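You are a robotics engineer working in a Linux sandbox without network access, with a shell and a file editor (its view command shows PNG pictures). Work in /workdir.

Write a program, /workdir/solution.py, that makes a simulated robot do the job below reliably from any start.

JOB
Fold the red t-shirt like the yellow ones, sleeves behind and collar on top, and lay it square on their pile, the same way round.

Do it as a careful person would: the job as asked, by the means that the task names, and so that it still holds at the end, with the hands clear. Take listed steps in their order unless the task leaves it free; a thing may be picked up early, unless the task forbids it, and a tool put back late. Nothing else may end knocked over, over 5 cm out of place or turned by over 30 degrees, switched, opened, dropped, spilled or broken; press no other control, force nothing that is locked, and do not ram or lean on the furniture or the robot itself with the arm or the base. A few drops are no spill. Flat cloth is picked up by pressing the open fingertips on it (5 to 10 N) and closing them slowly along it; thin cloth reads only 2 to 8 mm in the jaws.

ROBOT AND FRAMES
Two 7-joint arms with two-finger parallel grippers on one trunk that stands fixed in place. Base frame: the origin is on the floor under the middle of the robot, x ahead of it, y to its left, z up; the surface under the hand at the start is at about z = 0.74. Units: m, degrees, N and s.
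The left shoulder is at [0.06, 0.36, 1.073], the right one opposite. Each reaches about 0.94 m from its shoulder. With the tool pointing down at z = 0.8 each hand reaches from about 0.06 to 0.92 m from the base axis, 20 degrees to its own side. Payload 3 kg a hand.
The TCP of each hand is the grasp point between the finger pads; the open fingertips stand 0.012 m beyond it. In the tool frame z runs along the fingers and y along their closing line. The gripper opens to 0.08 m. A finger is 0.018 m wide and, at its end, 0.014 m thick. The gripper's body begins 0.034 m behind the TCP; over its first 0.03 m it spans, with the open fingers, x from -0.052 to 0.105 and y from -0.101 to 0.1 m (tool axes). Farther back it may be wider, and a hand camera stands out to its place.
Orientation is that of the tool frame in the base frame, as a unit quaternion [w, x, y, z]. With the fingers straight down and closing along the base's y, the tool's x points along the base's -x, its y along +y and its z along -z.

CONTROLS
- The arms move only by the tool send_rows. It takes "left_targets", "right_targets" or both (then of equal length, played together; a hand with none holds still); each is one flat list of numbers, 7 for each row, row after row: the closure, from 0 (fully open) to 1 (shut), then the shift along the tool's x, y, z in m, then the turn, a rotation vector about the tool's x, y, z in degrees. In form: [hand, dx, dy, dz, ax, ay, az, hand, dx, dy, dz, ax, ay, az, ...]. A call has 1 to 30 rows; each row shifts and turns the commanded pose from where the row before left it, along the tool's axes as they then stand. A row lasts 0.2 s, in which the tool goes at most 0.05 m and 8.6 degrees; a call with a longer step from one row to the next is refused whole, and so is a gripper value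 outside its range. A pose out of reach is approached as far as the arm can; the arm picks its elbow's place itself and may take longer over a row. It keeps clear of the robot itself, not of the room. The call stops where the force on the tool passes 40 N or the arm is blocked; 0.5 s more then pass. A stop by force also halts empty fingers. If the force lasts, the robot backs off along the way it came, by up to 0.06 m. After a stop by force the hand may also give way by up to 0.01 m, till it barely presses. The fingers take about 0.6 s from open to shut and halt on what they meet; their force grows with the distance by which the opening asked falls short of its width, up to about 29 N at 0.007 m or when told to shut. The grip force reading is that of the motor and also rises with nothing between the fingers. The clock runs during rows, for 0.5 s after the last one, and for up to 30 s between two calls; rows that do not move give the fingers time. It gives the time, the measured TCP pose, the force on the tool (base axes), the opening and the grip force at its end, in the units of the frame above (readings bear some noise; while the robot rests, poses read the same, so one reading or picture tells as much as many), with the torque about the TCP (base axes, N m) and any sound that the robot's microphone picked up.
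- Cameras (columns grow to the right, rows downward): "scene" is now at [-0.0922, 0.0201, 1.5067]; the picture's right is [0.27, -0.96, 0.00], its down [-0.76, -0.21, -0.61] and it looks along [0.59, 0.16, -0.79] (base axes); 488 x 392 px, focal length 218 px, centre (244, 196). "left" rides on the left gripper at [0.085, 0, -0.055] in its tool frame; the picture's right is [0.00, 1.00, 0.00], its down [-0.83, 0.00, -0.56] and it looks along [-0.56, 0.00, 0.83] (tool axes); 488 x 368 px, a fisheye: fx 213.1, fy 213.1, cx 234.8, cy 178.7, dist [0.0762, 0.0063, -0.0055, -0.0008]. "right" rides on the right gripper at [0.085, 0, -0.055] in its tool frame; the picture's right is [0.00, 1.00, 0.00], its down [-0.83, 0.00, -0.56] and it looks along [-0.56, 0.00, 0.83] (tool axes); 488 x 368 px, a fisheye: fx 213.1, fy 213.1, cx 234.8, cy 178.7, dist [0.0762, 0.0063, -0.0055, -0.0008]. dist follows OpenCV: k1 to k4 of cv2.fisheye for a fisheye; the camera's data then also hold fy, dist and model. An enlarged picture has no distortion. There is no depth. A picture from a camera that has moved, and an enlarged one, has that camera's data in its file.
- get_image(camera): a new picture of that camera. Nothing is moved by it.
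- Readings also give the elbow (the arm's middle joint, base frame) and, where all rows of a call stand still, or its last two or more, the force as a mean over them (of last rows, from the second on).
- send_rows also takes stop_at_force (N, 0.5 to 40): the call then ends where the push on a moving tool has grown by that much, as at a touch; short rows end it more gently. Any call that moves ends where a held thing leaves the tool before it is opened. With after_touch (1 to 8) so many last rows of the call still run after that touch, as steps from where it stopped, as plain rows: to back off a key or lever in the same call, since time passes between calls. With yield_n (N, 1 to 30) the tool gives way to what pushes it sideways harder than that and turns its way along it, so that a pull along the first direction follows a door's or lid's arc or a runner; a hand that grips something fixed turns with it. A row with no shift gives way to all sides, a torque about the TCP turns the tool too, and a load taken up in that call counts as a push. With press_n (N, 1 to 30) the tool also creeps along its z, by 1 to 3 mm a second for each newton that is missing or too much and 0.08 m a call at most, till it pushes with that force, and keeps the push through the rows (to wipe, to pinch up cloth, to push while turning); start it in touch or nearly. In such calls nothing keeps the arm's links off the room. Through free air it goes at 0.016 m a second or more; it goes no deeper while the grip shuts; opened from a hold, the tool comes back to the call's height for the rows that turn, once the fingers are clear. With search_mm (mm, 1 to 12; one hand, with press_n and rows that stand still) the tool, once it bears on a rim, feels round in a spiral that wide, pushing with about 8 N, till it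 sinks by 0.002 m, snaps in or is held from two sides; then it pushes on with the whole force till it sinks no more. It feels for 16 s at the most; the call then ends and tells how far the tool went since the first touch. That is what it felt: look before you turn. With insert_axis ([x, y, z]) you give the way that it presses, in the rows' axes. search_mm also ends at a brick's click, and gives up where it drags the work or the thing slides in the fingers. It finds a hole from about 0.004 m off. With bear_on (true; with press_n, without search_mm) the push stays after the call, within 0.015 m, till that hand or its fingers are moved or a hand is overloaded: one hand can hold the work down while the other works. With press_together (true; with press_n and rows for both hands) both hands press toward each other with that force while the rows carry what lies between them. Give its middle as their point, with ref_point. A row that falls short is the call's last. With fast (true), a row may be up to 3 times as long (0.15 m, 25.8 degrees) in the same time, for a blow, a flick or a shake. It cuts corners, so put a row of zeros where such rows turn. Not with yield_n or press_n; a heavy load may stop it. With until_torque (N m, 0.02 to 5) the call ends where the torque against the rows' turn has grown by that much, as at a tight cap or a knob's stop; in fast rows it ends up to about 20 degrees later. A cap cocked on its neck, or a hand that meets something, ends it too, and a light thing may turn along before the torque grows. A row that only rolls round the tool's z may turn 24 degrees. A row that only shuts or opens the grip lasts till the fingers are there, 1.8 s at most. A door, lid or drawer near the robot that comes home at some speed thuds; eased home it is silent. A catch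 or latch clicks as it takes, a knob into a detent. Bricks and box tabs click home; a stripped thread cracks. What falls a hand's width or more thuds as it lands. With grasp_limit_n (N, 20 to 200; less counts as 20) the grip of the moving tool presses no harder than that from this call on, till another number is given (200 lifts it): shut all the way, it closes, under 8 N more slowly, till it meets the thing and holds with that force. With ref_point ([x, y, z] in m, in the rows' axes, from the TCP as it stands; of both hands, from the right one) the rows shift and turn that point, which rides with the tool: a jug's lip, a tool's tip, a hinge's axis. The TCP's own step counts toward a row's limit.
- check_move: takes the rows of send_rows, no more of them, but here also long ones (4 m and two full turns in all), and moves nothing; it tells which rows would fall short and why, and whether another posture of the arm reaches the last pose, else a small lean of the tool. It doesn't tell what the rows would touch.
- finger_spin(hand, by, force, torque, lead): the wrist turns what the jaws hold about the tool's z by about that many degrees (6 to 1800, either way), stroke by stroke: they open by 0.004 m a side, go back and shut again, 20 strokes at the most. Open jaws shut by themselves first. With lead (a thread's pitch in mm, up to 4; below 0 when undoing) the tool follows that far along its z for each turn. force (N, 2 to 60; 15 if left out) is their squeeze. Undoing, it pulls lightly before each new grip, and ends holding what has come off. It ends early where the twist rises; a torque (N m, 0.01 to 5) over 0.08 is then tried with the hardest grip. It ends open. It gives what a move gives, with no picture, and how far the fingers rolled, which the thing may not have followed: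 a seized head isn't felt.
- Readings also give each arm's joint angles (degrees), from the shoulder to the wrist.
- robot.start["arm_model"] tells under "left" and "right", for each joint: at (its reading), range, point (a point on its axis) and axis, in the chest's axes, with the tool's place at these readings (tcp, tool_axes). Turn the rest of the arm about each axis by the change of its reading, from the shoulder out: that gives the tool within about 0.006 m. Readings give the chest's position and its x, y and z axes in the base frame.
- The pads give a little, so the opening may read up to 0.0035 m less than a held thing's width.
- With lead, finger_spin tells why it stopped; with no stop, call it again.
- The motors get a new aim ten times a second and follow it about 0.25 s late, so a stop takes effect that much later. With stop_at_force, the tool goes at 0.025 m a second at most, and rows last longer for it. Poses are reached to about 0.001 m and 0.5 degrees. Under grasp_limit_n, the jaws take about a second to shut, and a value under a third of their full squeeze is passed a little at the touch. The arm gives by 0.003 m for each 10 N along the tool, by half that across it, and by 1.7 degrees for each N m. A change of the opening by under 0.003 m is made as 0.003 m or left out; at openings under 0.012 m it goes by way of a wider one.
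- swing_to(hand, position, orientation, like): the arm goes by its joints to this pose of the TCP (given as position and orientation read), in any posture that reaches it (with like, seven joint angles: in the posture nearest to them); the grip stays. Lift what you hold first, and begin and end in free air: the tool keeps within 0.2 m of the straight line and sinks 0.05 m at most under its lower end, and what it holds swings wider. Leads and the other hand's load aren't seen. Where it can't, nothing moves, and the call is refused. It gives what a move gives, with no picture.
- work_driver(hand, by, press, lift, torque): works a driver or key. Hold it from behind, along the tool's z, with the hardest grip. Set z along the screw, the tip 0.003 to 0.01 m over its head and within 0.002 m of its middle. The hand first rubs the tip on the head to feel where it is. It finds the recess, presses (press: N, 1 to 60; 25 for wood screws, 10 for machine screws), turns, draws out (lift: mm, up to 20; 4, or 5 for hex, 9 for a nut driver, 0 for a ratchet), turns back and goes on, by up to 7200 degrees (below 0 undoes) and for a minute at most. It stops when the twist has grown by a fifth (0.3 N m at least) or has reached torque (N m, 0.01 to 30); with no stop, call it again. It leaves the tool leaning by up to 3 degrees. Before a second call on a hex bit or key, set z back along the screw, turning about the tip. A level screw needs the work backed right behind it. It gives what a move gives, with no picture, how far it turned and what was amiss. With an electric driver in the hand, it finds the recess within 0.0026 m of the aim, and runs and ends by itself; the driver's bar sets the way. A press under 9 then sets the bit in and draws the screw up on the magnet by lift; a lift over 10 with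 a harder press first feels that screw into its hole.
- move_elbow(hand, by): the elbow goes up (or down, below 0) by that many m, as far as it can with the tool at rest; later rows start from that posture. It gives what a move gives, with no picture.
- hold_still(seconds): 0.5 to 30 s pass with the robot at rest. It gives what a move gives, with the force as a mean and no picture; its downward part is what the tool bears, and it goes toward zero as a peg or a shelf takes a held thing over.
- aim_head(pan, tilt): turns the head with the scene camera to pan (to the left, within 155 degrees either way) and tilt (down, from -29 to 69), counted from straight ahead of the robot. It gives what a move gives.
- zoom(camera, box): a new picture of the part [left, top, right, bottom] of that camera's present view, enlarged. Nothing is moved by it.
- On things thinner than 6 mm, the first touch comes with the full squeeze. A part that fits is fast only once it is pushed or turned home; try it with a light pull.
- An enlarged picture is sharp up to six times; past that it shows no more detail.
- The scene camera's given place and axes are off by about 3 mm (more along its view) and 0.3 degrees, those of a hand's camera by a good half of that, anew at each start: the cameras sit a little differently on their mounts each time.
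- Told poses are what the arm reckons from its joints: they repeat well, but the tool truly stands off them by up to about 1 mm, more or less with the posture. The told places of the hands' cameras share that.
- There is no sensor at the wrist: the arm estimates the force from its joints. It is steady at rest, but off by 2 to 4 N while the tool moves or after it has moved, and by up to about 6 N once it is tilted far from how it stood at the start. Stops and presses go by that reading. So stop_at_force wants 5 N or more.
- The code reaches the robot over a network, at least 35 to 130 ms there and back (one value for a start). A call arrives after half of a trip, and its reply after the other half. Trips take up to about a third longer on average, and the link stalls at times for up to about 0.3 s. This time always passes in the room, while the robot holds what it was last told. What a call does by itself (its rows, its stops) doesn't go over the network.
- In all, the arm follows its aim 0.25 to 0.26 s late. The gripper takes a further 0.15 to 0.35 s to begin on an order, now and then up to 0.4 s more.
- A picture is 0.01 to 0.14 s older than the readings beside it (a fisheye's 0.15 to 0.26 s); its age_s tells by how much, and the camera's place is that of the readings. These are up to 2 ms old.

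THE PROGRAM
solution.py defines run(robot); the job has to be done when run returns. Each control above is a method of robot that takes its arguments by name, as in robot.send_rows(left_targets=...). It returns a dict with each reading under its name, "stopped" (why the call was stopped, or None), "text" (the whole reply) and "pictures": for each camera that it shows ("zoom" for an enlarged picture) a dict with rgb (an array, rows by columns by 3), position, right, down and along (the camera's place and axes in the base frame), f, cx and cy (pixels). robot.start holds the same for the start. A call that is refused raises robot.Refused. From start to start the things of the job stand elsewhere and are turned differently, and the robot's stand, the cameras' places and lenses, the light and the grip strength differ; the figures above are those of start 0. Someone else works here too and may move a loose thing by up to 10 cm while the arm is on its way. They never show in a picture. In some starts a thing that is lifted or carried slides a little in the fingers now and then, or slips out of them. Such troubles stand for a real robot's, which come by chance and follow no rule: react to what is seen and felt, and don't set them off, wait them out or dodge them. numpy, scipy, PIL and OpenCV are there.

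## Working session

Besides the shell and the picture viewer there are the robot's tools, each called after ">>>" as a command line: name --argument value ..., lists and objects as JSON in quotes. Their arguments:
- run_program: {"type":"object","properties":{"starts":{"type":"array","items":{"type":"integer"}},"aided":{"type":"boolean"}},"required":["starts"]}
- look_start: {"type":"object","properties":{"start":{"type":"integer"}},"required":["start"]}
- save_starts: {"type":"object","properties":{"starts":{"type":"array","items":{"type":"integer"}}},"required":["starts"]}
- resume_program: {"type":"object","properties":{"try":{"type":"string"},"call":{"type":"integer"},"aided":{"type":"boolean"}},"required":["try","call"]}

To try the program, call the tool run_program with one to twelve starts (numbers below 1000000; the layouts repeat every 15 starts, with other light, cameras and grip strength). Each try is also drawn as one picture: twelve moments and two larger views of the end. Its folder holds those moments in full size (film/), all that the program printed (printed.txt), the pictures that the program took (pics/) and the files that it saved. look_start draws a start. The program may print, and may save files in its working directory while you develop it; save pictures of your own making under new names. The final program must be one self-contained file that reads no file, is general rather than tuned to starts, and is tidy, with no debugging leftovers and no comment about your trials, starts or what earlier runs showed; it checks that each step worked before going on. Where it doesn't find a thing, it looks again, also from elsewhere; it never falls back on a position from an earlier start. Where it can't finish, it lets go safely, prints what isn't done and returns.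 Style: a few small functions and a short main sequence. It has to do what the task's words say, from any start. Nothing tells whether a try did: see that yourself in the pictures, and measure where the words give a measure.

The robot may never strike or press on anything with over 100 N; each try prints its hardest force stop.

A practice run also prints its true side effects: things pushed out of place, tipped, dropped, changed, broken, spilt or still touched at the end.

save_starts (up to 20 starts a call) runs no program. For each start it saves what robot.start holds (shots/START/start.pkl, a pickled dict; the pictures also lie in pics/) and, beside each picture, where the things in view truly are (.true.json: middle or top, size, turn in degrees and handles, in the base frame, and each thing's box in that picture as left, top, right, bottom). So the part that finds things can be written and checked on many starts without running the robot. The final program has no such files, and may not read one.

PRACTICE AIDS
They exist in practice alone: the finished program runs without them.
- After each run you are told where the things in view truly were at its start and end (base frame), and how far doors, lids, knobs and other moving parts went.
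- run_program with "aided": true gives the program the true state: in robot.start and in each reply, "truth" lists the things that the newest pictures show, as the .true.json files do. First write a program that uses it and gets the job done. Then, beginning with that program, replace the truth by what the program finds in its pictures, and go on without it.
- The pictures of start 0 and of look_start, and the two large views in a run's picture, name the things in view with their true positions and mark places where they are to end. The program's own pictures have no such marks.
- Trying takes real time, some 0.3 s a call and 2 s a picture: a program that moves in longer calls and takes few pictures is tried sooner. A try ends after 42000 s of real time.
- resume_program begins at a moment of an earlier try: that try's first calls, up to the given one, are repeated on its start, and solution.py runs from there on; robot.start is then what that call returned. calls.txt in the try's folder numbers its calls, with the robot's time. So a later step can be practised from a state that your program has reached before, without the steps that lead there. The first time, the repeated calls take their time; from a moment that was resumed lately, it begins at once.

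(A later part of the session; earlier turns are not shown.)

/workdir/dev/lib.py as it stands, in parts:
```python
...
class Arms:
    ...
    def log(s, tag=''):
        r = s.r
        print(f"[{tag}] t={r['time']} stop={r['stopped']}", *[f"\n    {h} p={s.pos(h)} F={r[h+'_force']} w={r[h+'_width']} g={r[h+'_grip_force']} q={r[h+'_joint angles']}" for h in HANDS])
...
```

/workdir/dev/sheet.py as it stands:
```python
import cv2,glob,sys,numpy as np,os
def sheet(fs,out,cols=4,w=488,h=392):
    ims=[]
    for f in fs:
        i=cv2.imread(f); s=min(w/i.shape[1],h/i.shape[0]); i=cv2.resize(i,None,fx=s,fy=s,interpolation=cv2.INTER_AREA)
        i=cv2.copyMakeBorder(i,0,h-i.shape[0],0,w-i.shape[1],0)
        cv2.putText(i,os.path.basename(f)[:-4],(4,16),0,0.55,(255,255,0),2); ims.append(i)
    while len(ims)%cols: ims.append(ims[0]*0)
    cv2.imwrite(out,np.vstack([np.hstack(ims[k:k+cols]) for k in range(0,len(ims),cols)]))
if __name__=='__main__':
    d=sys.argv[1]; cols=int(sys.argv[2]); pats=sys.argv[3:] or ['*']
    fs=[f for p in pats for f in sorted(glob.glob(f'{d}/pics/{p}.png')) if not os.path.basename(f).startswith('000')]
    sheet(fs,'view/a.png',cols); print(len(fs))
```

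View /workdir/view/a.png

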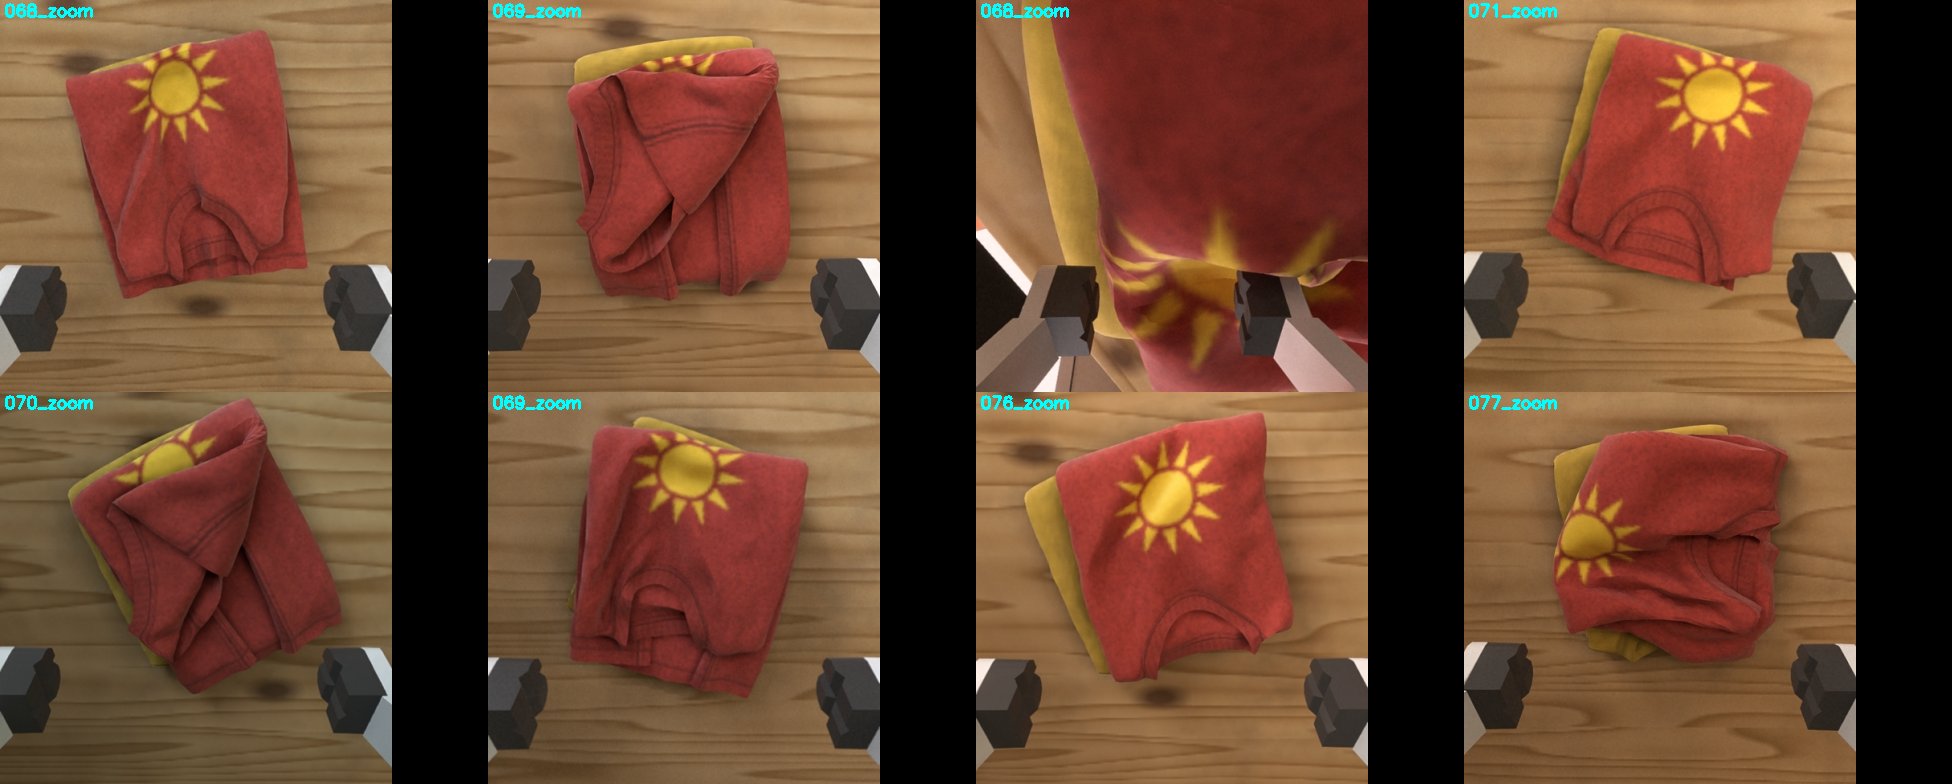

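View /workdir/view/b.png

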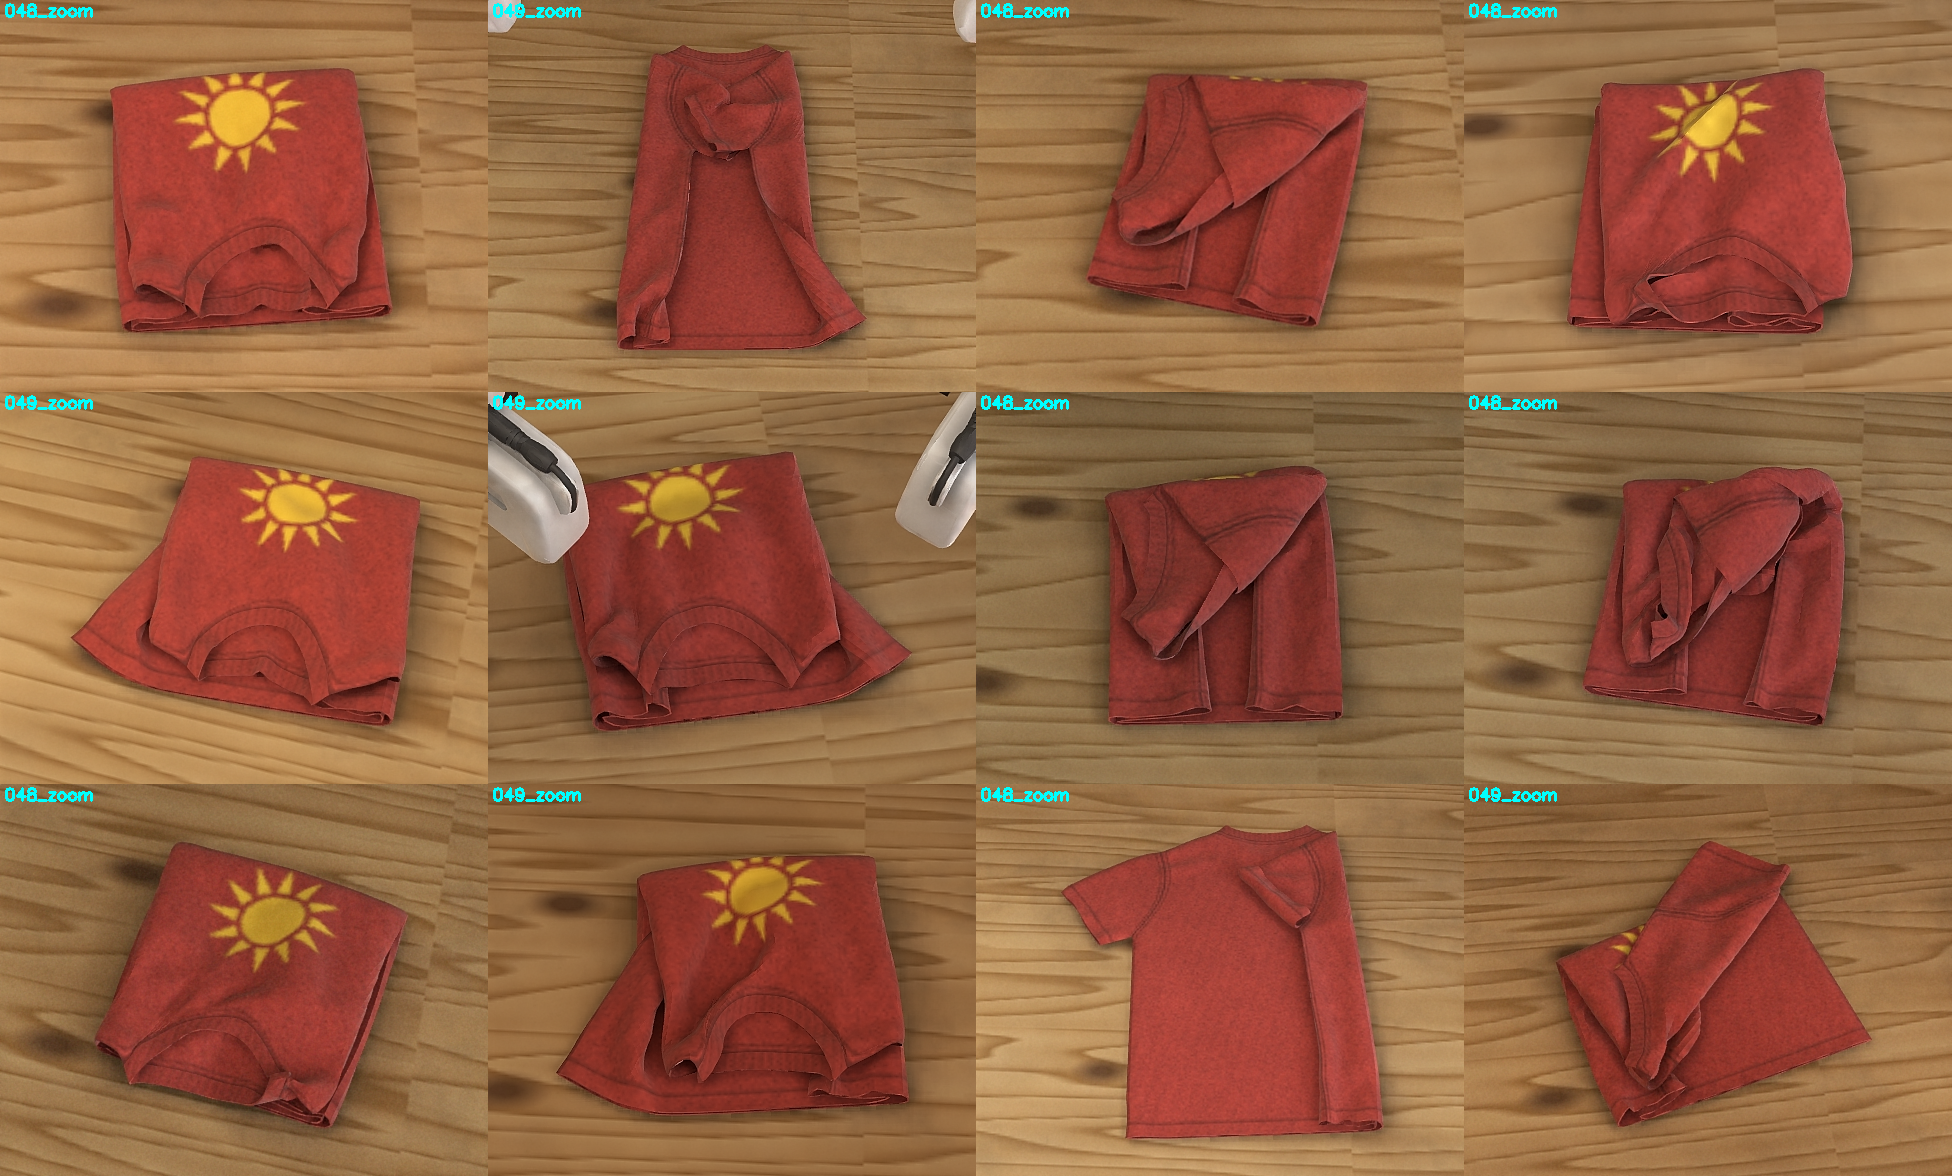

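```bash
cd /workdir; cat > dev/grips.py <<'E'
import re,sys
for d in sys.argv[1:]:
    t=open(d+'/log.txt').read()
    print('==',d)
    for m in re.finditer(r'\[(\w+)\] t=([\d.]+) real=\d+ stop=(.*?) \n\s+left p=\[(.*?)\] F=\[(.*?)\] w=([-\d.e]+) g=([-\d.]+).*?\n\s+right p=\[(.*?)\] F=\[(.*?)\] w=([-\d.e]+) g=([-\d.]+)',t):
        g=m.groups()
        if g[0] in('released',): continue
        z=lambda s: float(s.split()[2])-0.74
        f=lambda s: float(s.split(',')[2])
        print(f"  {g[0]:8s} L z={z(g[3])*1000:5.1f} Fz={f(g[4]):5.1f} w={float(g[5])*1000:4.1f} g={g[6]:>5s} | R z={z(g[7])*1000:5.1f} Fz={f(g[8]):5.1f} w={float(g[9])*1000:4.1f} g={g[10]:>5s}", '' if g[2]=='None' else g[2][:80])
E
python3 dev/grips.py runs/007_start{6,12,4,10,0,2,8,14,1,3,5,7}
```

```text
== runs/007_start6
  pinched  L z= 14.8 Fz=  7.8 w= 3.8 g= 30.0 | R z= 15.3 Fz=  6.6 w= 3.6 g= 11.7 
  down     L z= 34.1 Fz= -0.3 w= 3.8 g= 30.1 | R z= 34.5 Fz=  0.9 w= 3.4 g= 12.2 
  pinched  L z= 14.7 Fz=  7.0 w= 2.9 g= 15.8 | R z= 15.3 Fz=  6.9 w= 4.0 g= 22.3 
  down     L z= 42.0 Fz=  1.9 w= 2.9 g= 15.0 | R z= 42.4 Fz=  0.2 w= 4.0 g= 21.9 
  pinched  L z= 16.4 Fz=  6.3 w= 2.3 g=  4.5 | R z= 16.6 Fz=  5.9 w= 2.9 g= 12.4 
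  mid      L z=162.6 Fz= -1.7 w= 2.3 g=  4.4 | R z=161.5 Fz= -0.9 w= 2.5 g= 12.0 
  down     L z= 44.5 Fz=  1.7 w= 2.3 g=  4.4 | R z= 44.4 Fz=  0.4 w= 2.5 g= 12.0 
  pinched  L z=271.4 Fz=  0.5 w=20.3 g=  0.2 | R z= 19.0 Fz=  8.9 w= 8.6 g= 30.0 
  entry    L z=271.3 Fz=  0.3 w=20.3 g=  0.1 | R z=103.1 Fz= -0.8 w= 7.4 g= 26.1 
  laid     L z=271.3 Fz=  0.6 w=20.3 g=  0.0 | R z= 67.1 Fz=  1.0 w= 7.2 g= 25.8 
== runs/007_start12
  pinched  L z= 15.2 Fz=  5.7 w= 5.0 g=  5.2 | R z= 14.7 Fz=  7.4 w= 2.2 g=  5.1 
  down     L z= 32.0 Fz=  1.1 w= 4.8 g=  4.1 | R z= 30.9 Fz= -0.7 w= 2.2 g=  4.4 
  pinched  L z= 15.3 Fz=  6.4 w= 0.0 g= 16.4 | R z= 15.1 Fz=  6.9 w= 3.6 g= 18.8 
  down     L z= 34.9 Fz=  1.0 w= 0.0 g= 16.2 | R z= 34.6 Fz= -0.7 w= 3.4 g= 18.8 
  pinched  L z= 18.8 Fz=  1.8 w= 0.0 g=  0.0 | R z= 46.4 Fz=  0.4 w= 0.0 g= 19.2 
  mid      L z=161.9 Fz=  0.4 w= 0.0 g=  0.1 | R z=161.9 Fz= -1.1 w= 0.0 g= 19.3 
  down     L z= 45.5 Fz=  0.4 w= 0.0 g=  0.1 | R z= 45.1 Fz=  0.5 w= 0.0 g= 19.0 
  pinched  L z=271.9 Fz= -0.4 w=15.0 g=  0.1 | R z= 90.1 Fz= -1.3 w= 0.0 g= 21.7 
  entry    L z=271.9 Fz= -0.9 w=15.0 g=  0.0 | R z=104.9 Fz= -0.5 w= 0.0 g= 20.9 
  laid     L z=271.8 Fz=  0.3 w=15.0 g=  0.1 | R z=139.3 Fz=  0.5 w= 0.0 g= 21.2 
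== runs/007_start4
  pinched  L z= 14.7 Fz=  5.9 w= 3.5 g= 33.5 | R z= 14.8 Fz=  7.5 w= 3.5 g= 33.5 
  down     L z= 30.2 Fz= -0.5 w= 3.5 g= 33.9 | R z= 30.1 Fz= -1.5 w= 3.5 g= 33.7 
  pinched  L z= 14.8 Fz=  8.5 w= 4.3 g= 23.5 | R z= 15.1 Fz=  7.8 w= 4.3 g= 21.0 
  down     L z= 33.6 Fz= -0.4 w= 4.3 g= 23.7 | R z= 34.7 Fz=  1.3 w= 4.3 g= 20.4 
  pinched  L z= 16.3 Fz=  7.6 w= 2.7 g= 13.2 | R z= 15.9 Fz=  6.1 w= 0.0 g= 24.9 
  mid      L z=165.5 Fz= -0.2 w= 2.3 g= 11.6 | R z=166.5 Fz= -1.6 w= 0.0 g= 25.0 
  down     L z= 44.5 Fz= -0.6 w= 2.3 g= 11.4 | R z= 46.3 Fz= -0.7 w= 0.0 g= 24.2 
  pinched  L z=269.4 Fz= -1.2 w=20.3 g=  0.1 | R z= 22.6 Fz=  8.8 w= 7.4 g= 18.3 
  entry    L z=269.3 Fz= -0.2 w=20.3 g=  0.1 | R z=103.0 Fz= -2.1 w= 6.6 g= 16.5 
  laid     L z=269.3 Fz=  0.7 w=20.3 g=  0.1 | R z= 71.1 Fz= -0.5 w= 6.6 g= 16.8 
== runs/007_start10
  pinched  L z= 14.9 Fz=  7.8 w= 4.7 g=  8.9 | R z= 14.8 Fz=  7.1 w= 3.6 g= 11.0 
  down     L z= 43.3 Fz= -0.6 w= 4.4 g=  7.5 | R z= 42.7 Fz= -0.2 w= 3.6 g= 10.6 
  pinched  L z= 14.9 Fz=  5.7 w= 2.9 g= 15.0 | R z= 14.9 Fz=  7.9 w= 3.6 g= 35.3 
  down     L z= 33.8 Fz= -1.1 w= 2.9 g= 14.7 | R z= 34.5 Fz=  1.0 w= 3.5 g= 35.0 
  pinched  L z= 16.3 Fz=  6.3 w= 3.8 g= 35.2 | R z= 15.6 Fz=  6.3 w= 2.7 g=  5.6 
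  mid      L z=161.9 Fz= -1.7 w= 3.6 g= 34.9 | R z=160.1 Fz=  0.1 w= 2.3 g=  4.8 
  down     L z= 37.5 Fz=  1.6 w= 3.6 g= 34.9 | R z= 38.2 Fz=  1.5 w= 2.3 g=  4.3 
  pinched  L z=269.3 Fz= -2.3 w=19.6 g=  0.0 | R z= 17.6 Fz=  9.9 w= 7.0 g= 21.7 
  entry    L z=269.4 Fz= -2.5 w=19.6 g=  0.1 | R z=101.8 Fz=  0.7 w= 5.1 g= 34.6 
  laid     L z=269.2 Fz= -2.0 w=19.6 g=  0.0 | R z= 66.5 Fz=  1.2 w= 4.9 g= 35.3 
== runs/007_start0
  pinched  L z= 14.6 Fz=  7.2 w= 3.3 g= 29.0 | R z= 14.8 Fz=  7.0 w= 0.0 g=  0.7 
  down     L z= 35.5 Fz=  1.4 w= 3.0 g= 28.8 | R z= 34.1 Fz=  0.5 w= 0.0 g=  0.0 
  pinched  L z= 14.7 Fz=  6.1 w= 3.3 g=  9.5 | R z= 14.9 Fz=  6.6 w= 3.7 g= 28.8 
  down     L z= 30.4 Fz=  1.2 w= 3.3 g=  8.8 | R z= 30.3 Fz=  1.8 w= 3.7 g= 28.8 
  pinched  L z= 15.7 Fz=  6.7 w= 1.9 g= 10.9 | R z= 16.6 Fz=  7.2 w= 2.2 g=  6.5 
  mid      L z= 24.2 Fz= -0.4 w= 1.9 g= 11.5 | R z= 22.8 Fz=  0.6 w= 2.2 g=  6.9 
  down     L z= 46.1 Fz=  1.8 w= 1.9 g= 11.3 | R z= 46.0 Fz=  1.4 w= 2.2 g=  6.5 
  pinched  L z=269.8 Fz=  0.6 w=20.0 g=  0.1 | R z= 20.7 Fz=  8.1 w= 5.6 g= 18.6 
  entry    L z=269.8 Fz= -0.2 w=20.0 g=  0.0 | R z= 81.4 Fz=  0.4 w= 4.4 g= 29.3 
  laid     L z=269.6 Fz=  1.4 w=20.0 g=  0.0 | R z= 68.7 Fz=  1.9 w= 4.4 g= 28.9 
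== runs/007_start2
  pinched  L z= 15.1 Fz=  7.7 w= 5.0 g=  5.1 | R z= 14.8 Fz=  7.2 w= 4.0 g= 27.1 
  down     L z= 32.9 Fz=  2.5 w= 4.6 g=  4.6 | R z= 34.4 Fz=  0.8 w= 4.2 g= 27.4 
  pinched  L z= 15.1 Fz=  6.9 w= 0.0 g= 21.4 | R z= 14.8 Fz=  7.9 w= 4.2 g= 18.8 
  down     L z= 29.5 Fz=  4.8 w= 0.0 g= 21.4 | R z= 30.2 Fz=  1.9 w= 4.0 g= 18.6 
  pinched  L z= 17.1 Fz=  5.8 w= 1.8 g= 27.5 | R z= 16.3 Fz=  7.1 w= 1.8 g= 19.0 
  mid      L z=163.9 Fz=  2.6 w= 1.8 g= 26.9 | R z=161.2 Fz=  0.0 w= 1.6 g= 18.0 
  down     L z= 44.6 Fz=  2.0 w= 1.8 g= 27.0 | R z= 45.7 Fz= -0.2 w= 1.4 g= 18.9 
  pinched  L z=211.8 Fz=  1.7 w=14.7 g=  0.1 | R z=123.0 Fz=  0.5 w= 0.0 g= 20.0 
  entry    L z=211.8 Fz=  2.6 w=14.7 g=  0.1 | R z=106.4 Fz= -0.7 w= 0.0 g= 20.2 
== runs/007_start8
  pinched  L z= 14.3 Fz=  8.2 w= 4.0 g= 31.0 | R z= 14.8 Fz=  7.2 w= 3.6 g= 30.8 
  down     L z= 34.6 Fz=  0.7 w= 4.0 g= 30.9 | R z= 34.4 Fz= -0.1 w= 3.6 g= 30.7 
  pinched  L z= 14.3 Fz=  6.7 w= 3.2 g= 10.3 | R z= 14.8 Fz=  5.4 w= 2.5 g= 13.4 
  down     L z= 34.2 Fz= -0.4 w= 3.2 g= 10.2 | R z= 33.3 Fz=  0.5 w= 2.2 g= 12.1 
  pinched  L z= 15.8 Fz=  5.6 w= 2.2 g= 10.9 | R z= 15.6 Fz=  5.8 w= 0.0 g=  1.6 
  mid      L z=166.3 Fz= -0.9 w= 2.2 g= 11.1 | R z=167.3 Fz=  0.2 w= 0.0 g=  0.1 
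  down     L z= 44.5 Fz=  0.4 w= 2.2 g= 11.7 | R z= 45.1 Fz=  0.4 w= 0.0 g=  0.0 
  pinched  L z=270.0 Fz= -1.5 w=20.2 g=  0.1 | R z= 20.4 Fz=  8.9 w= 6.8 g= 20.2 
  entry    L z=269.9 Fz= -1.5 w=20.2 g=  0.1 | R z= 79.5 Fz= -0.7 w= 6.1 g= 18.1 
  laid     L z=269.8 Fz= -2.1 w=20.2 g=  0.0 | R z= 69.3 Fz=  2.2 w= 6.1 g= 18.2 
== runs/007_start14
  pinched  L z= 14.7 Fz=  7.2 w= 4.3 g= 17.8 | R z= 15.0 Fz=  8.2 w= 4.2 g= 17.2 
  down     L z= 29.7 Fz=  0.2 w= 4.2 g= 17.6 | R z= 29.9 Fz= -0.4 w= 4.3 g= 16.6 
  pinched  L z= 15.0 Fz=  7.2 w= 3.9 g=  8.3 | R z= 15.0 Fz=  6.7 w= 3.1 g= 25.0 
  down     L z= 34.0 Fz= -0.3 w= 3.6 g=  7.2 | R z= 35.5 Fz= -1.7 w= 2.8 g= 24.9 
  pinched  L z= 16.8 Fz=  7.0 w= 5.9 g= 16.1 | R z= 16.0 Fz=  7.8 w= 3.2 g=  4.2 
  mid      L z= 35.8 Fz= -0.9 w= 5.6 g= 15.1 | R z= 35.8 Fz= -1.6 w= 0.0 g= 19.9 stopped in row 4 (right hand): the held thing left the tool; the commanded pose 
  down     L z= 39.1 Fz=  0.6 w= 4.8 g= 24.8 | R z= 37.4 Fz= -1.6 w= 0.0 g= 19.8 
  pinched  L z=269.3 Fz= -0.7 w=19.7 g=  0.0 | R z= 20.1 Fz=  9.0 w= 8.0 g= 18.7 
  entry    L z=269.1 Fz= -1.0 w=19.7 g=  0.0 | R z= 84.1 Fz= -0.6 w= 7.6 g= 18.0 
  laid     L z=269.1 Fz= -1.1 w=19.7 g=  0.0 | R z= 68.0 Fz= -0.6 w= 7.6 g= 18.3 
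== runs/007_start1
  pinched  L z= 14.8 Fz=  7.3 w= 3.8 g= 23.2 | R z= 14.2 Fz=  6.3 w= 3.5 g=  7.7 
  down     L z= 30.5 Fz=  1.3 w= 3.2 g= 38.0 | R z= 30.7 Fz= -0.2 w= 3.5 g=  7.3 
  pinched  L z= 14.7 Fz=  6.0 w= 3.8 g=  9.6 | R z= 14.0 Fz=  7.1 w= 3.5 g= 37.9 
  down     L z= 42.1 Fz=  2.7 w= 3.5 g=  9.1 | R z= 41.2 Fz= -0.6 w= 3.5 g= 37.7 
  pinched  L z= 16.5 Fz=  7.6 w= 4.2 g=  9.6 | R z= 15.3 Fz=  5.1 w= 3.2 g= 15.3 
  mid      L z=165.1 Fz=  0.7 w= 4.2 g=  9.5 | R z=164.5 Fz= -0.6 w= 2.9 g= 14.4 
  down     L z= 45.7 Fz=  2.6 w= 4.2 g=  9.1 | R z= 44.8 Fz=  0.5 w= 2.9 g= 15.2 
  touch    L z=270.3 Fz=  0.0 w=20.2 g=  0.0 | R z= 22.9 Fz=  2.6 w=80.0 g=  0.0 stopped in row 5 (right hand): the force on the tool changed by as much as was a
  spun     L z=270.2 Fz=  0.2 w=20.2 g=  0.0 | R z= 21.8 Fz=  3.7 w=80.0 g=  0.5 
  pinched  L z=270.3 Fz= -1.0 w=20.2 g=  0.1 | R z= 19.0 Fz=  9.5 w= 7.0 g= 21.5 
  entry    L z=270.2 Fz=  0.1 w=20.2 g=  0.0 | R z=102.9 Fz= -0.9 w= 6.7 g= 20.4 
  laid     L z=270.3 Fz=  1.4 w=20.2 g=  0.0 | R z= 66.2 Fz=  0.0 w= 7.0 g= 21.2 
== runs/007_start3
  pinched  L z= 14.9 Fz=  8.0 w= 4.4 g= 13.2 | R z= 14.8 Fz=  6.9 w= 0.0 g= 15.8 
  down     L z= 42.4 Fz=  1.2 w= 3.7 g= 20.5 | R z= 42.3 Fz=  2.1 w= 0.0 g= 16.8 
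  pinched  L z= 14.8 Fz=  7.0 w= 2.0 g= 20.5 | R z= 14.9 Fz=  6.4 w= 4.1 g= 21.2 
  down     L z= 30.1 Fz=  0.4 w= 2.0 g= 21.2 | R z= 30.8 Fz=  2.6 w= 4.1 g= 20.7 
  pinched  L z= 16.8 Fz=  6.7 w= 4.1 g=  3.2 | R z= 16.7 Fz=  5.0 w= 6.5 g=  3.5 
  mid      L z=164.7 Fz= -0.2 w= 2.0 g= 20.8 | R z=162.6 Fz=  0.9 w= 1.7 g= 20.9 
  down     L z= 45.2 Fz= -1.5 w= 2.0 g= 20.9 | R z= 44.1 Fz=  0.4 w= 1.4 g= 20.5 
  touch    L z=270.5 Fz= -0.5 w=15.0 g=  0.0 | R z= 22.7 Fz=  5.9 w=79.9 g=  0.0 stopped in row 5 (right hand): the force on the tool changed by as much as was a
  spun     L z=270.4 Fz= -0.4 w=15.0 g=  0.1 | R z= 18.9 Fz=  4.0 w=79.6 g=  0.1 
  pinched  L z=270.3 Fz= -0.1 w=15.0 g=  0.1 | R z= 17.5 Fz=  8.8 w= 8.8 g= 16.2 
  entry    L z=270.3 Fz= -0.4 w=15.0 g=  0.0 | R z=102.3 Fz=  0.2 w= 8.2 g= 14.6 
  laid     L z=270.3 Fz=  0.0 w=15.0 g=  0.0 | R z= 65.5 Fz=  2.6 w= 8.2 g= 14.8 
== runs/007_start5
  pinched  L z= 14.4 Fz=  6.9 w= 0.0 g= 34.7 | R z= 14.8 Fz=  7.9 w= 0.0 g=  0.5 
  down     L z= 33.8 Fz= -1.3 w= 0.0 g= 34.3 | R z= 34.9 Fz= -1.5 w= 0.0 g=  0.1 
  pinched  L z= 14.5 Fz=  6.4 w= 3.5 g= 15.8 | R z= 14.8 Fz=  7.7 w= 3.1 g= 45.1 
  down     L z= 31.3 Fz= -1.0 w= 3.1 g= 15.4 | R z= 30.8 Fz=  0.4 w= 3.1 g= 44.8 
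  pinched  L z= 14.0 Fz=  6.1 w= 0.0 g= 35.7 | R z= 15.8 Fz=  6.2 w= 0.0 g=  1.1 
  mid      L z=156.6 Fz=  0.0 w= 0.0 g= 34.7 | R z=164.2 Fz= -0.5 w= 0.0 g=  0.1 
  down     L z= 45.2 Fz=  0.7 w= 0.0 g= 34.7 | R z= 45.4 Fz=  0.5 w= 0.0 g=  0.1 
  touch    L z=270.9 Fz= -0.3 w=19.9 g=  0.0 | R z= 15.3 Fz=  0.3 w=80.0 g=  0.1 stopped in row 5 (right hand): the force on the tool changed by as much as was a
  spun     L z=270.9 Fz= -0.1 w=19.9 g=  0.0 | R z= 14.8 Fz=  6.2 w=80.0 g=  0.1 
  pinched  L z=270.9 Fz= -0.7 w=19.9 g=  0.1 | R z= 14.5 Fz=  2.9 w=20.3 g=  0.5 stopped in row 9 (right hand): the force on the tool passed its limit at 40 N (t
  entry    L z=270.9 Fz=  0.0 w=19.9 g=  0.0 | R z=105.4 Fz= -0.6 w= 2.3 g= 45.0 
  laid     L z=270.9 Fz= -0.3 w=19.9 g=  0.1 | R z= 61.7 Fz=  1.0 w= 2.3 g= 44.9 
== runs/007_start7
  pinched  L z= 14.6 Fz=  8.5 w= 4.6 g=  9.4 | R z= 14.7 Fz=  6.3 w= 1.6 g= 38.2 
  down     L z= 35.4 Fz= -1.3 w= 4.3 g=  7.4 | R z= 34.3 Fz=  0.2 w= 1.6 g= 37.7 
  pinched  L z=128.2 Fz=  0.2 w= 0.0 g= 26.4 | R z= 90.1 Fz=  1.1 w= 0.0 g= 27.6 
  down     L z= 15.0 Fz=  1.6 w= 0.0 g=  0.0 | R z= 46.9 Fz=  1.6 w= 0.0 g= 27.9 stopped in row 2 (left hand): the force on the tool passed its limit at 40 N (th
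  pinched  L z= 16.0 Fz=  5.8 w= 5.9 g=  5.9 | R z= 14.6 Fz=  5.7 w= 0.0 g= 29.6 
  mid      L z=160.7 Fz= -1.0 w= 3.5 g= 37.8 | R z=152.9 Fz= -0.2 w= 0.0 g= 29.3 
  down     L z= 38.6 Fz=  0.5 w= 3.5 g= 37.7 | R z= 38.2 Fz=  1.4 w= 0.0 g= 29.5 
  touch    L z=269.8 Fz=  1.4 w=20.5 g=  0.1 | R z= 20.6 Fz=  3.0 w=79.9 g=  0.1 stopped in row 6 (right hand): the force on the tool changed by as much as was a
  spun     L z=269.7 Fz=  0.0 w=20.5 g=  0.0 | R z= 18.9 Fz=  7.7 w=79.9 g=  0.0 
  pinched  L z=269.7 Fz= -2.3 w=20.5 g=  0.1 | R z= 19.0 Fz= 10.5 w= 7.8 g= 36.4 
  entry    L z=269.7 Fz=  0.7 w=20.5 g=  0.1 | R z=103.3 Fz= -0.6 w= 7.8 g= 36.9 
  laid     L z=269.7 Fz= -0.6 w=20.5 g=  0.0 | R z= 66.9 Fz=  1.4 w= 7.8 g= 36.6 
```

```bash
cd /workdir; head -c 1500 runs/007_start12/calls.txt; echo; for s in 12 2 7 0; do echo == $s; cut -c1-70 runs/007_start$s/calls.txt | grep send_rows | awk '{printf "%s | ", $0} END{print ""}' | cut -c1-100; done; grep -A2 -E 'pinched|mid' runs/007_start12/log.txt | sed -n 7,16p; grep -A2 -E 'pinched|mid' runs/007_start0/log.txt | sed -n 7,16p; grep -A2 -E 'pinched|down|released' runs/007_start7/log.txt | sed -n 1,22p;  grep -A2 -E 'pinched' runs/007_start2/log.txt | tail -3
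```

```text
1 0.1 s get_image
2 0.2 s zoom
3 3.2 s send_rows
4 3.3 s get_image
5 3.4 s get_image
6 4.4 s send_rows
7 8.1 s send_rows
8 9.3 s send_rows
9 11.7 s send_rows
10 11.8 s zoom
11 14.4 s send_rows
12 17.6 s send_rows
13 17.6 s get_image
14 17.8 s zoom
15 21.7 s send_rows
16 21.8 s get_image
17 22.1 s get_image
18 23.1 s send_rows
19 25.9 s send_rows
20 27.2 s send_rows
21 30.0 s send_rows
22 30.1 s zoom
23 32.9 s send_rows
24 36.5 s send_rows
25 36.6 s get_image
26 36.7 s zoom
27 41.1 s send_rows
28 41.2 s get_image
29 41.3 s get_image
30 42.3 s send_rows
31 45.7 s send_rows
32 45.7 s zoom
33 45.8 s zoom
34 49.6 s send_rows
35 49.7 s get_image
36 52.7 s send_rows
37 52.8 s get_image
38 55.7 s send_rows
39 58.9 s send_rows
40 59.0 s get_image
41 59.0 s zoom
42 59.2 s get_image
43 62.8 s send_rows
44 64.1 s send_rows
45 64.2 s get_image
46 65.6 s send_rows
47 69.4 s send_rows
48 69.5 s get_image
49 75.1 s send_rows
50 75.2 s zoom
51 77.2 s send_rows
52 77.3 s zoom
53 81.1 s send_rows
54 81.2 s get_image
55 82.8 s send_rows
56 86.4 s send_rows
57 86.5 s zoom
58 88.9 s send_rows
59 89.0 s zoom

== 12
3 3.2 s send_rows | 6 4.4 s send_rows | 7 8.1 s send_rows | 8 9.3 s send_rows | 9 11.7 s send_rows |
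== 2
3 3.3 s send_rows | 6 4.5 s send_rows | 7 8.1 s send_rows | 8 9.3 s send_rows | 9 12.3 s send_rows |
== 7
3 3.7 s send_rows | 6 5.0 s send_rows | 7 8.2 s send_rows | 8 9.4 s send_rows | 9 12.4 s send_rows |
== 0
3 4.0 s send_rows | 6 5.3 s send_rows | 7 8.3 s send_rows | 8 9.5 s send_rows | 9 12.1 s send_rows |
    right p=[ 0.6901 -0.1524  0.7551] F=[-2.3, -1.9, 6.9] w=0.0036 g=18.8 q=[18.2, 46.9, 0.0, 98.1, -0.4, 34.8, 48.7]
--
[pinched] t=45.7 real=1326 stop=None 
    left p=[0.7579 0.1203 0.7588] F=[1.1, -1.1, 1.8] w=0.0 g=0.0 q=[-5.0, 67.1, 34.3, 68.9, -31.0, 56.5, -57.0] 
    right p=[ 0.7596 -0.006   0.7864] F=[0.1, -1.1, 0.4] w=0.0 g=19.2 q=[18.2, 71.8, 15.4, 46.3, -8.7, 65.5, -65.0]
[mid] t=49.6 real=1407 stop=None 
    left p=[0.5504 0.1109 0.9019] F=[0.2, -0.3, 0.4] w=0.0 g=0.1 q=[-27.2, 21.2, 52.4, 131.2, -28.4, 31.5, -41.6] 
    right p=[ 0.5526 -0.0148  0.9019] F=[0.0, -1.4, -1.1] w=0.0 g=19.3 q=[15.4, 20.7, 19.4, 121.5, -10.3, 32.0, -51.4]
--
[pinched] t=69.4 real=1530 stop=None 
    right p=[ 0.6485 -0.1028  0.7549] F=[-0.3, -1.6, 6.6] w=0.0037 g=28.8 q=[22.1, 44.1, 1.5, 103.9, -2.0, 31.7, 49.7]
--
[pinched] t=44.2 real=1233 stop=None 
    left p=[0.7067 0.1683 0.7557] F=[1.2, 1.0, 6.7] w=0.0019 g=10.9 q=[-1.3, 51.7, 19.1, 91.8, -13.0, 42.2, -64.8] 
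    right p=[0.7074 0.0322 0.7566] F=[2.5, 1.1, 7.2] w=0.0022 g=6.5 q=[19.1, 66.6, 17.4, 61.9, -11.3, 55.8, -60.4]
[mid] t=46.3 real=1349 stop=None 
    left p=[0.7571 0.172  0.7642] F=[-0.9, 1.6, -0.4] w=0.0019 g=11.5 q=[-7.2, 61.7, 29.1, 75.5, -24.3, 53.0, -61.6] 
    right p=[0.7455 0.035  0.7628] F=[-0.1, 0.4, 0.6] w=0.0022 g=6.9 q=[23.9, 83.4, 16.3, 27.9, -10.5, 72.1, -64.0]
--
[pinched] t=67.7 real=1917 stop=None 
[pinched] t=8.2 real=266 stop=None 
    left p=[0.5448 0.2056 0.7546] F=[-3.8, 2.4, 8.5] w=0.0046 g=9.4 q=[19.1, 30.2, -1.1, 132.9, 1.4, 17.0, 73.5] 
    right p=[0.2936 0.0172 0.7547] F=[0.2, 2.4, 6.3] w=0.0016 g=38.2 q=[40.0, 26.0, 12.7, 144.1, -27.8, 11.4, 55.2]
[down] t=12.4 real=457 stop=None 
    left p=[0.6296 0.0111 0.7754] F=[-0.3, 3.0, -1.3] w=0.0043 g=7.4 q=[29.5, 53.8, 6.1, 78.6, -16.9, 65.6, 34.4] 
    right p=[ 0.326  -0.0556  0.7743] F=[1.9, 0.3, 0.2] w=0.0016 g=37.7 q=[-8.9, 29.5, 43.1, 156.1, -12.8, -0.8, 18.8]
[released] t=20.5 real=652 stop=None 
    left p=[ 0.625  -0.0231  0.8987] F=[0.3, 2.3, -2.1] w=0.0154 g=0.1 q=[31.6, 45.6, 7.5, 73.9, -15.1, 78.6, 33.6] 
    right p=[ 0.3407 -0.0879  0.8993] F=[2.2, 0.8, -1.8] w=0.0146 g=0.1 q=[-71.8, 27.2, 101.7, 160.8, -17.3, 23.4, 22.5]
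--
[pinched] t=33.1 real=689 stop=None 
    left p=[ 0.4183 -0.0663  0.8682] F=[-1.4, 1.9, 0.2] w=0.0 g=26.4 q=[32.5, 20.3, 17.1, 125.7, -9.9, 35.3, 71.6] 
    right p=[ 0.654  -0.2004  0.8301] F=[1.5, -0.4, 1.1] w=0.0 g=27.6 q=[-136.6, -35.7, 150.9, 111.8, 26.2, 39.0, 4.4]
[down] t=37.6 real=860 stop=stopped in row 2 (left hand): the force on the tool passed its limit at 40 N (the readings are from after the stop); the commanded pose is now the measured one 
    left p=[ 0.4219 -0.0709  0.755 ] F=[-2.1, 1.5, 1.6] w=0.0 g=0.0 q=[111.1, 66.2, -61.5, 115.4, 77.0, 55.2, 26.7] 
    right p=[ 0.6508 -0.195   0.7869] F=[2.4, 1.7, 1.6] w=0.0 g=27.9 q=[-129.3, -44.8, 143.9, 109.3, 41.6, 39.6, -4.9]
[released] t=40.5 real=1001 stop=None 
    left p=[ 0.4101 -0.0379  0.864 ] F=[-0.9, 1.5, -1.0] w=0.02 g=0.1 q=[122.2, 56.5, -76.0, 126.0, 67.4, 60.5, 27.2] 
    right p=[ 0.6244 -0.1753  0.8942] F=[1.8, -0.1, 0.0] w=0.02 g=0.1 q=[-117.7, -30.3, 133.7, 116.3, 30.9, 46.2, 3.9]
--
[pinched] t=51.4 real=1233 stop=None 
    left p=[0.6868 0.1085 0.756 ] F=[1.8, 1.0, 5.8] w=0.0059 g=5.9 q=[54.7, 60.2, -41.6, 90.1, 56.7, 53.7, -82.8] 
[pinched] t=66.3 real=1975 stop=None 
    left p=[0.4086 0.085  0.9518] F=[0.3, 2.2, 1.7] w=0.0147 g=0.1 q=[58.0, -9.8, -18.6, 151.1, -27.3, 32.5, 18.0] 
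    right p=[ 0.441  -0.1845  0.863 ] F=[-1.6, -0.5, 0.5] w=0.0 g=20.0 q=[-123.4, -21.7, 143.3, 127.1, -157.2, -26.4, 106.4]
```

View /workdir/runs/007_start7/film.png

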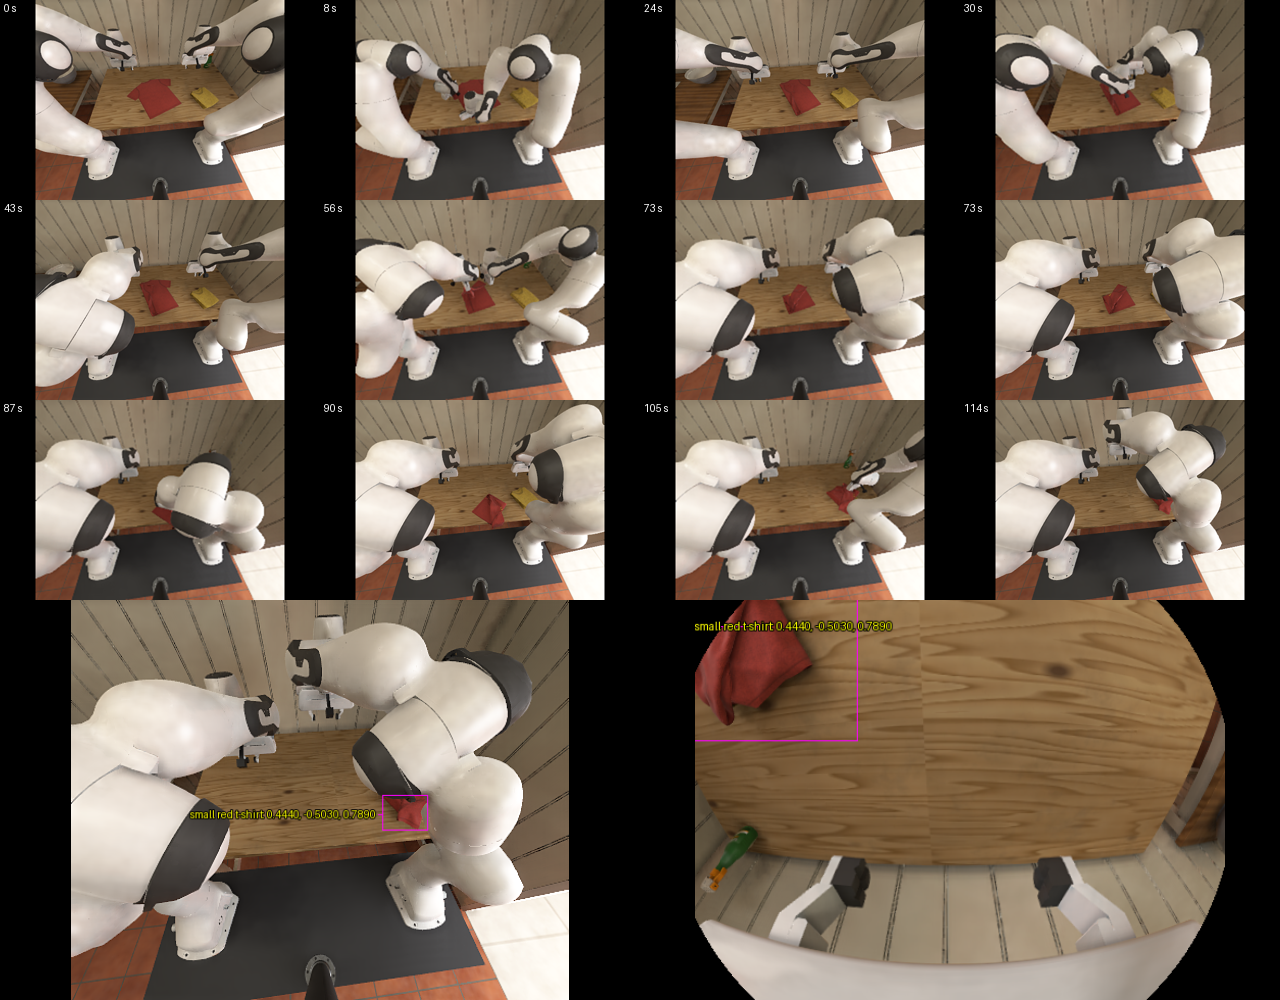

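```bash
cd /workdir; python3 - <<'E'
import sys,glob; sys.path.insert(0,'dev')
from sheet import sheet
fs=[]
for s in [6,10,1]:
    z=[f for f in sorted(glob.glob(f'runs/007_start{s}/pics/*.png')) if int(f.split('/')[-1][:3])>=50 and 'scene' not in f]
    print(s,[f.split('/')[-1] for f in z])
    fs+=z[-8:] if len(z)>=8 else z+z[-1:]*(8-len(z))
sheet(fs,'view/a.png',6,400,320)
E
```

```text
6 ['052_right.png', '056_right.png', '060_zoom.png', '062_zoom.png', '064_right.png', '068_zoom.png', '071_zoom.png']
10 ['052_right.png', '056_right.png', '060_zoom.png', '062_zoom.png', '065_right.png', '068_zoom.png', '071_zoom.png']
1 ['058_zoom.png', '061_right.png', '065_right.png', '068_zoom.png', '070_zoom.png', '072_right.png', '076_zoom.png', '078_zoom.png']
```

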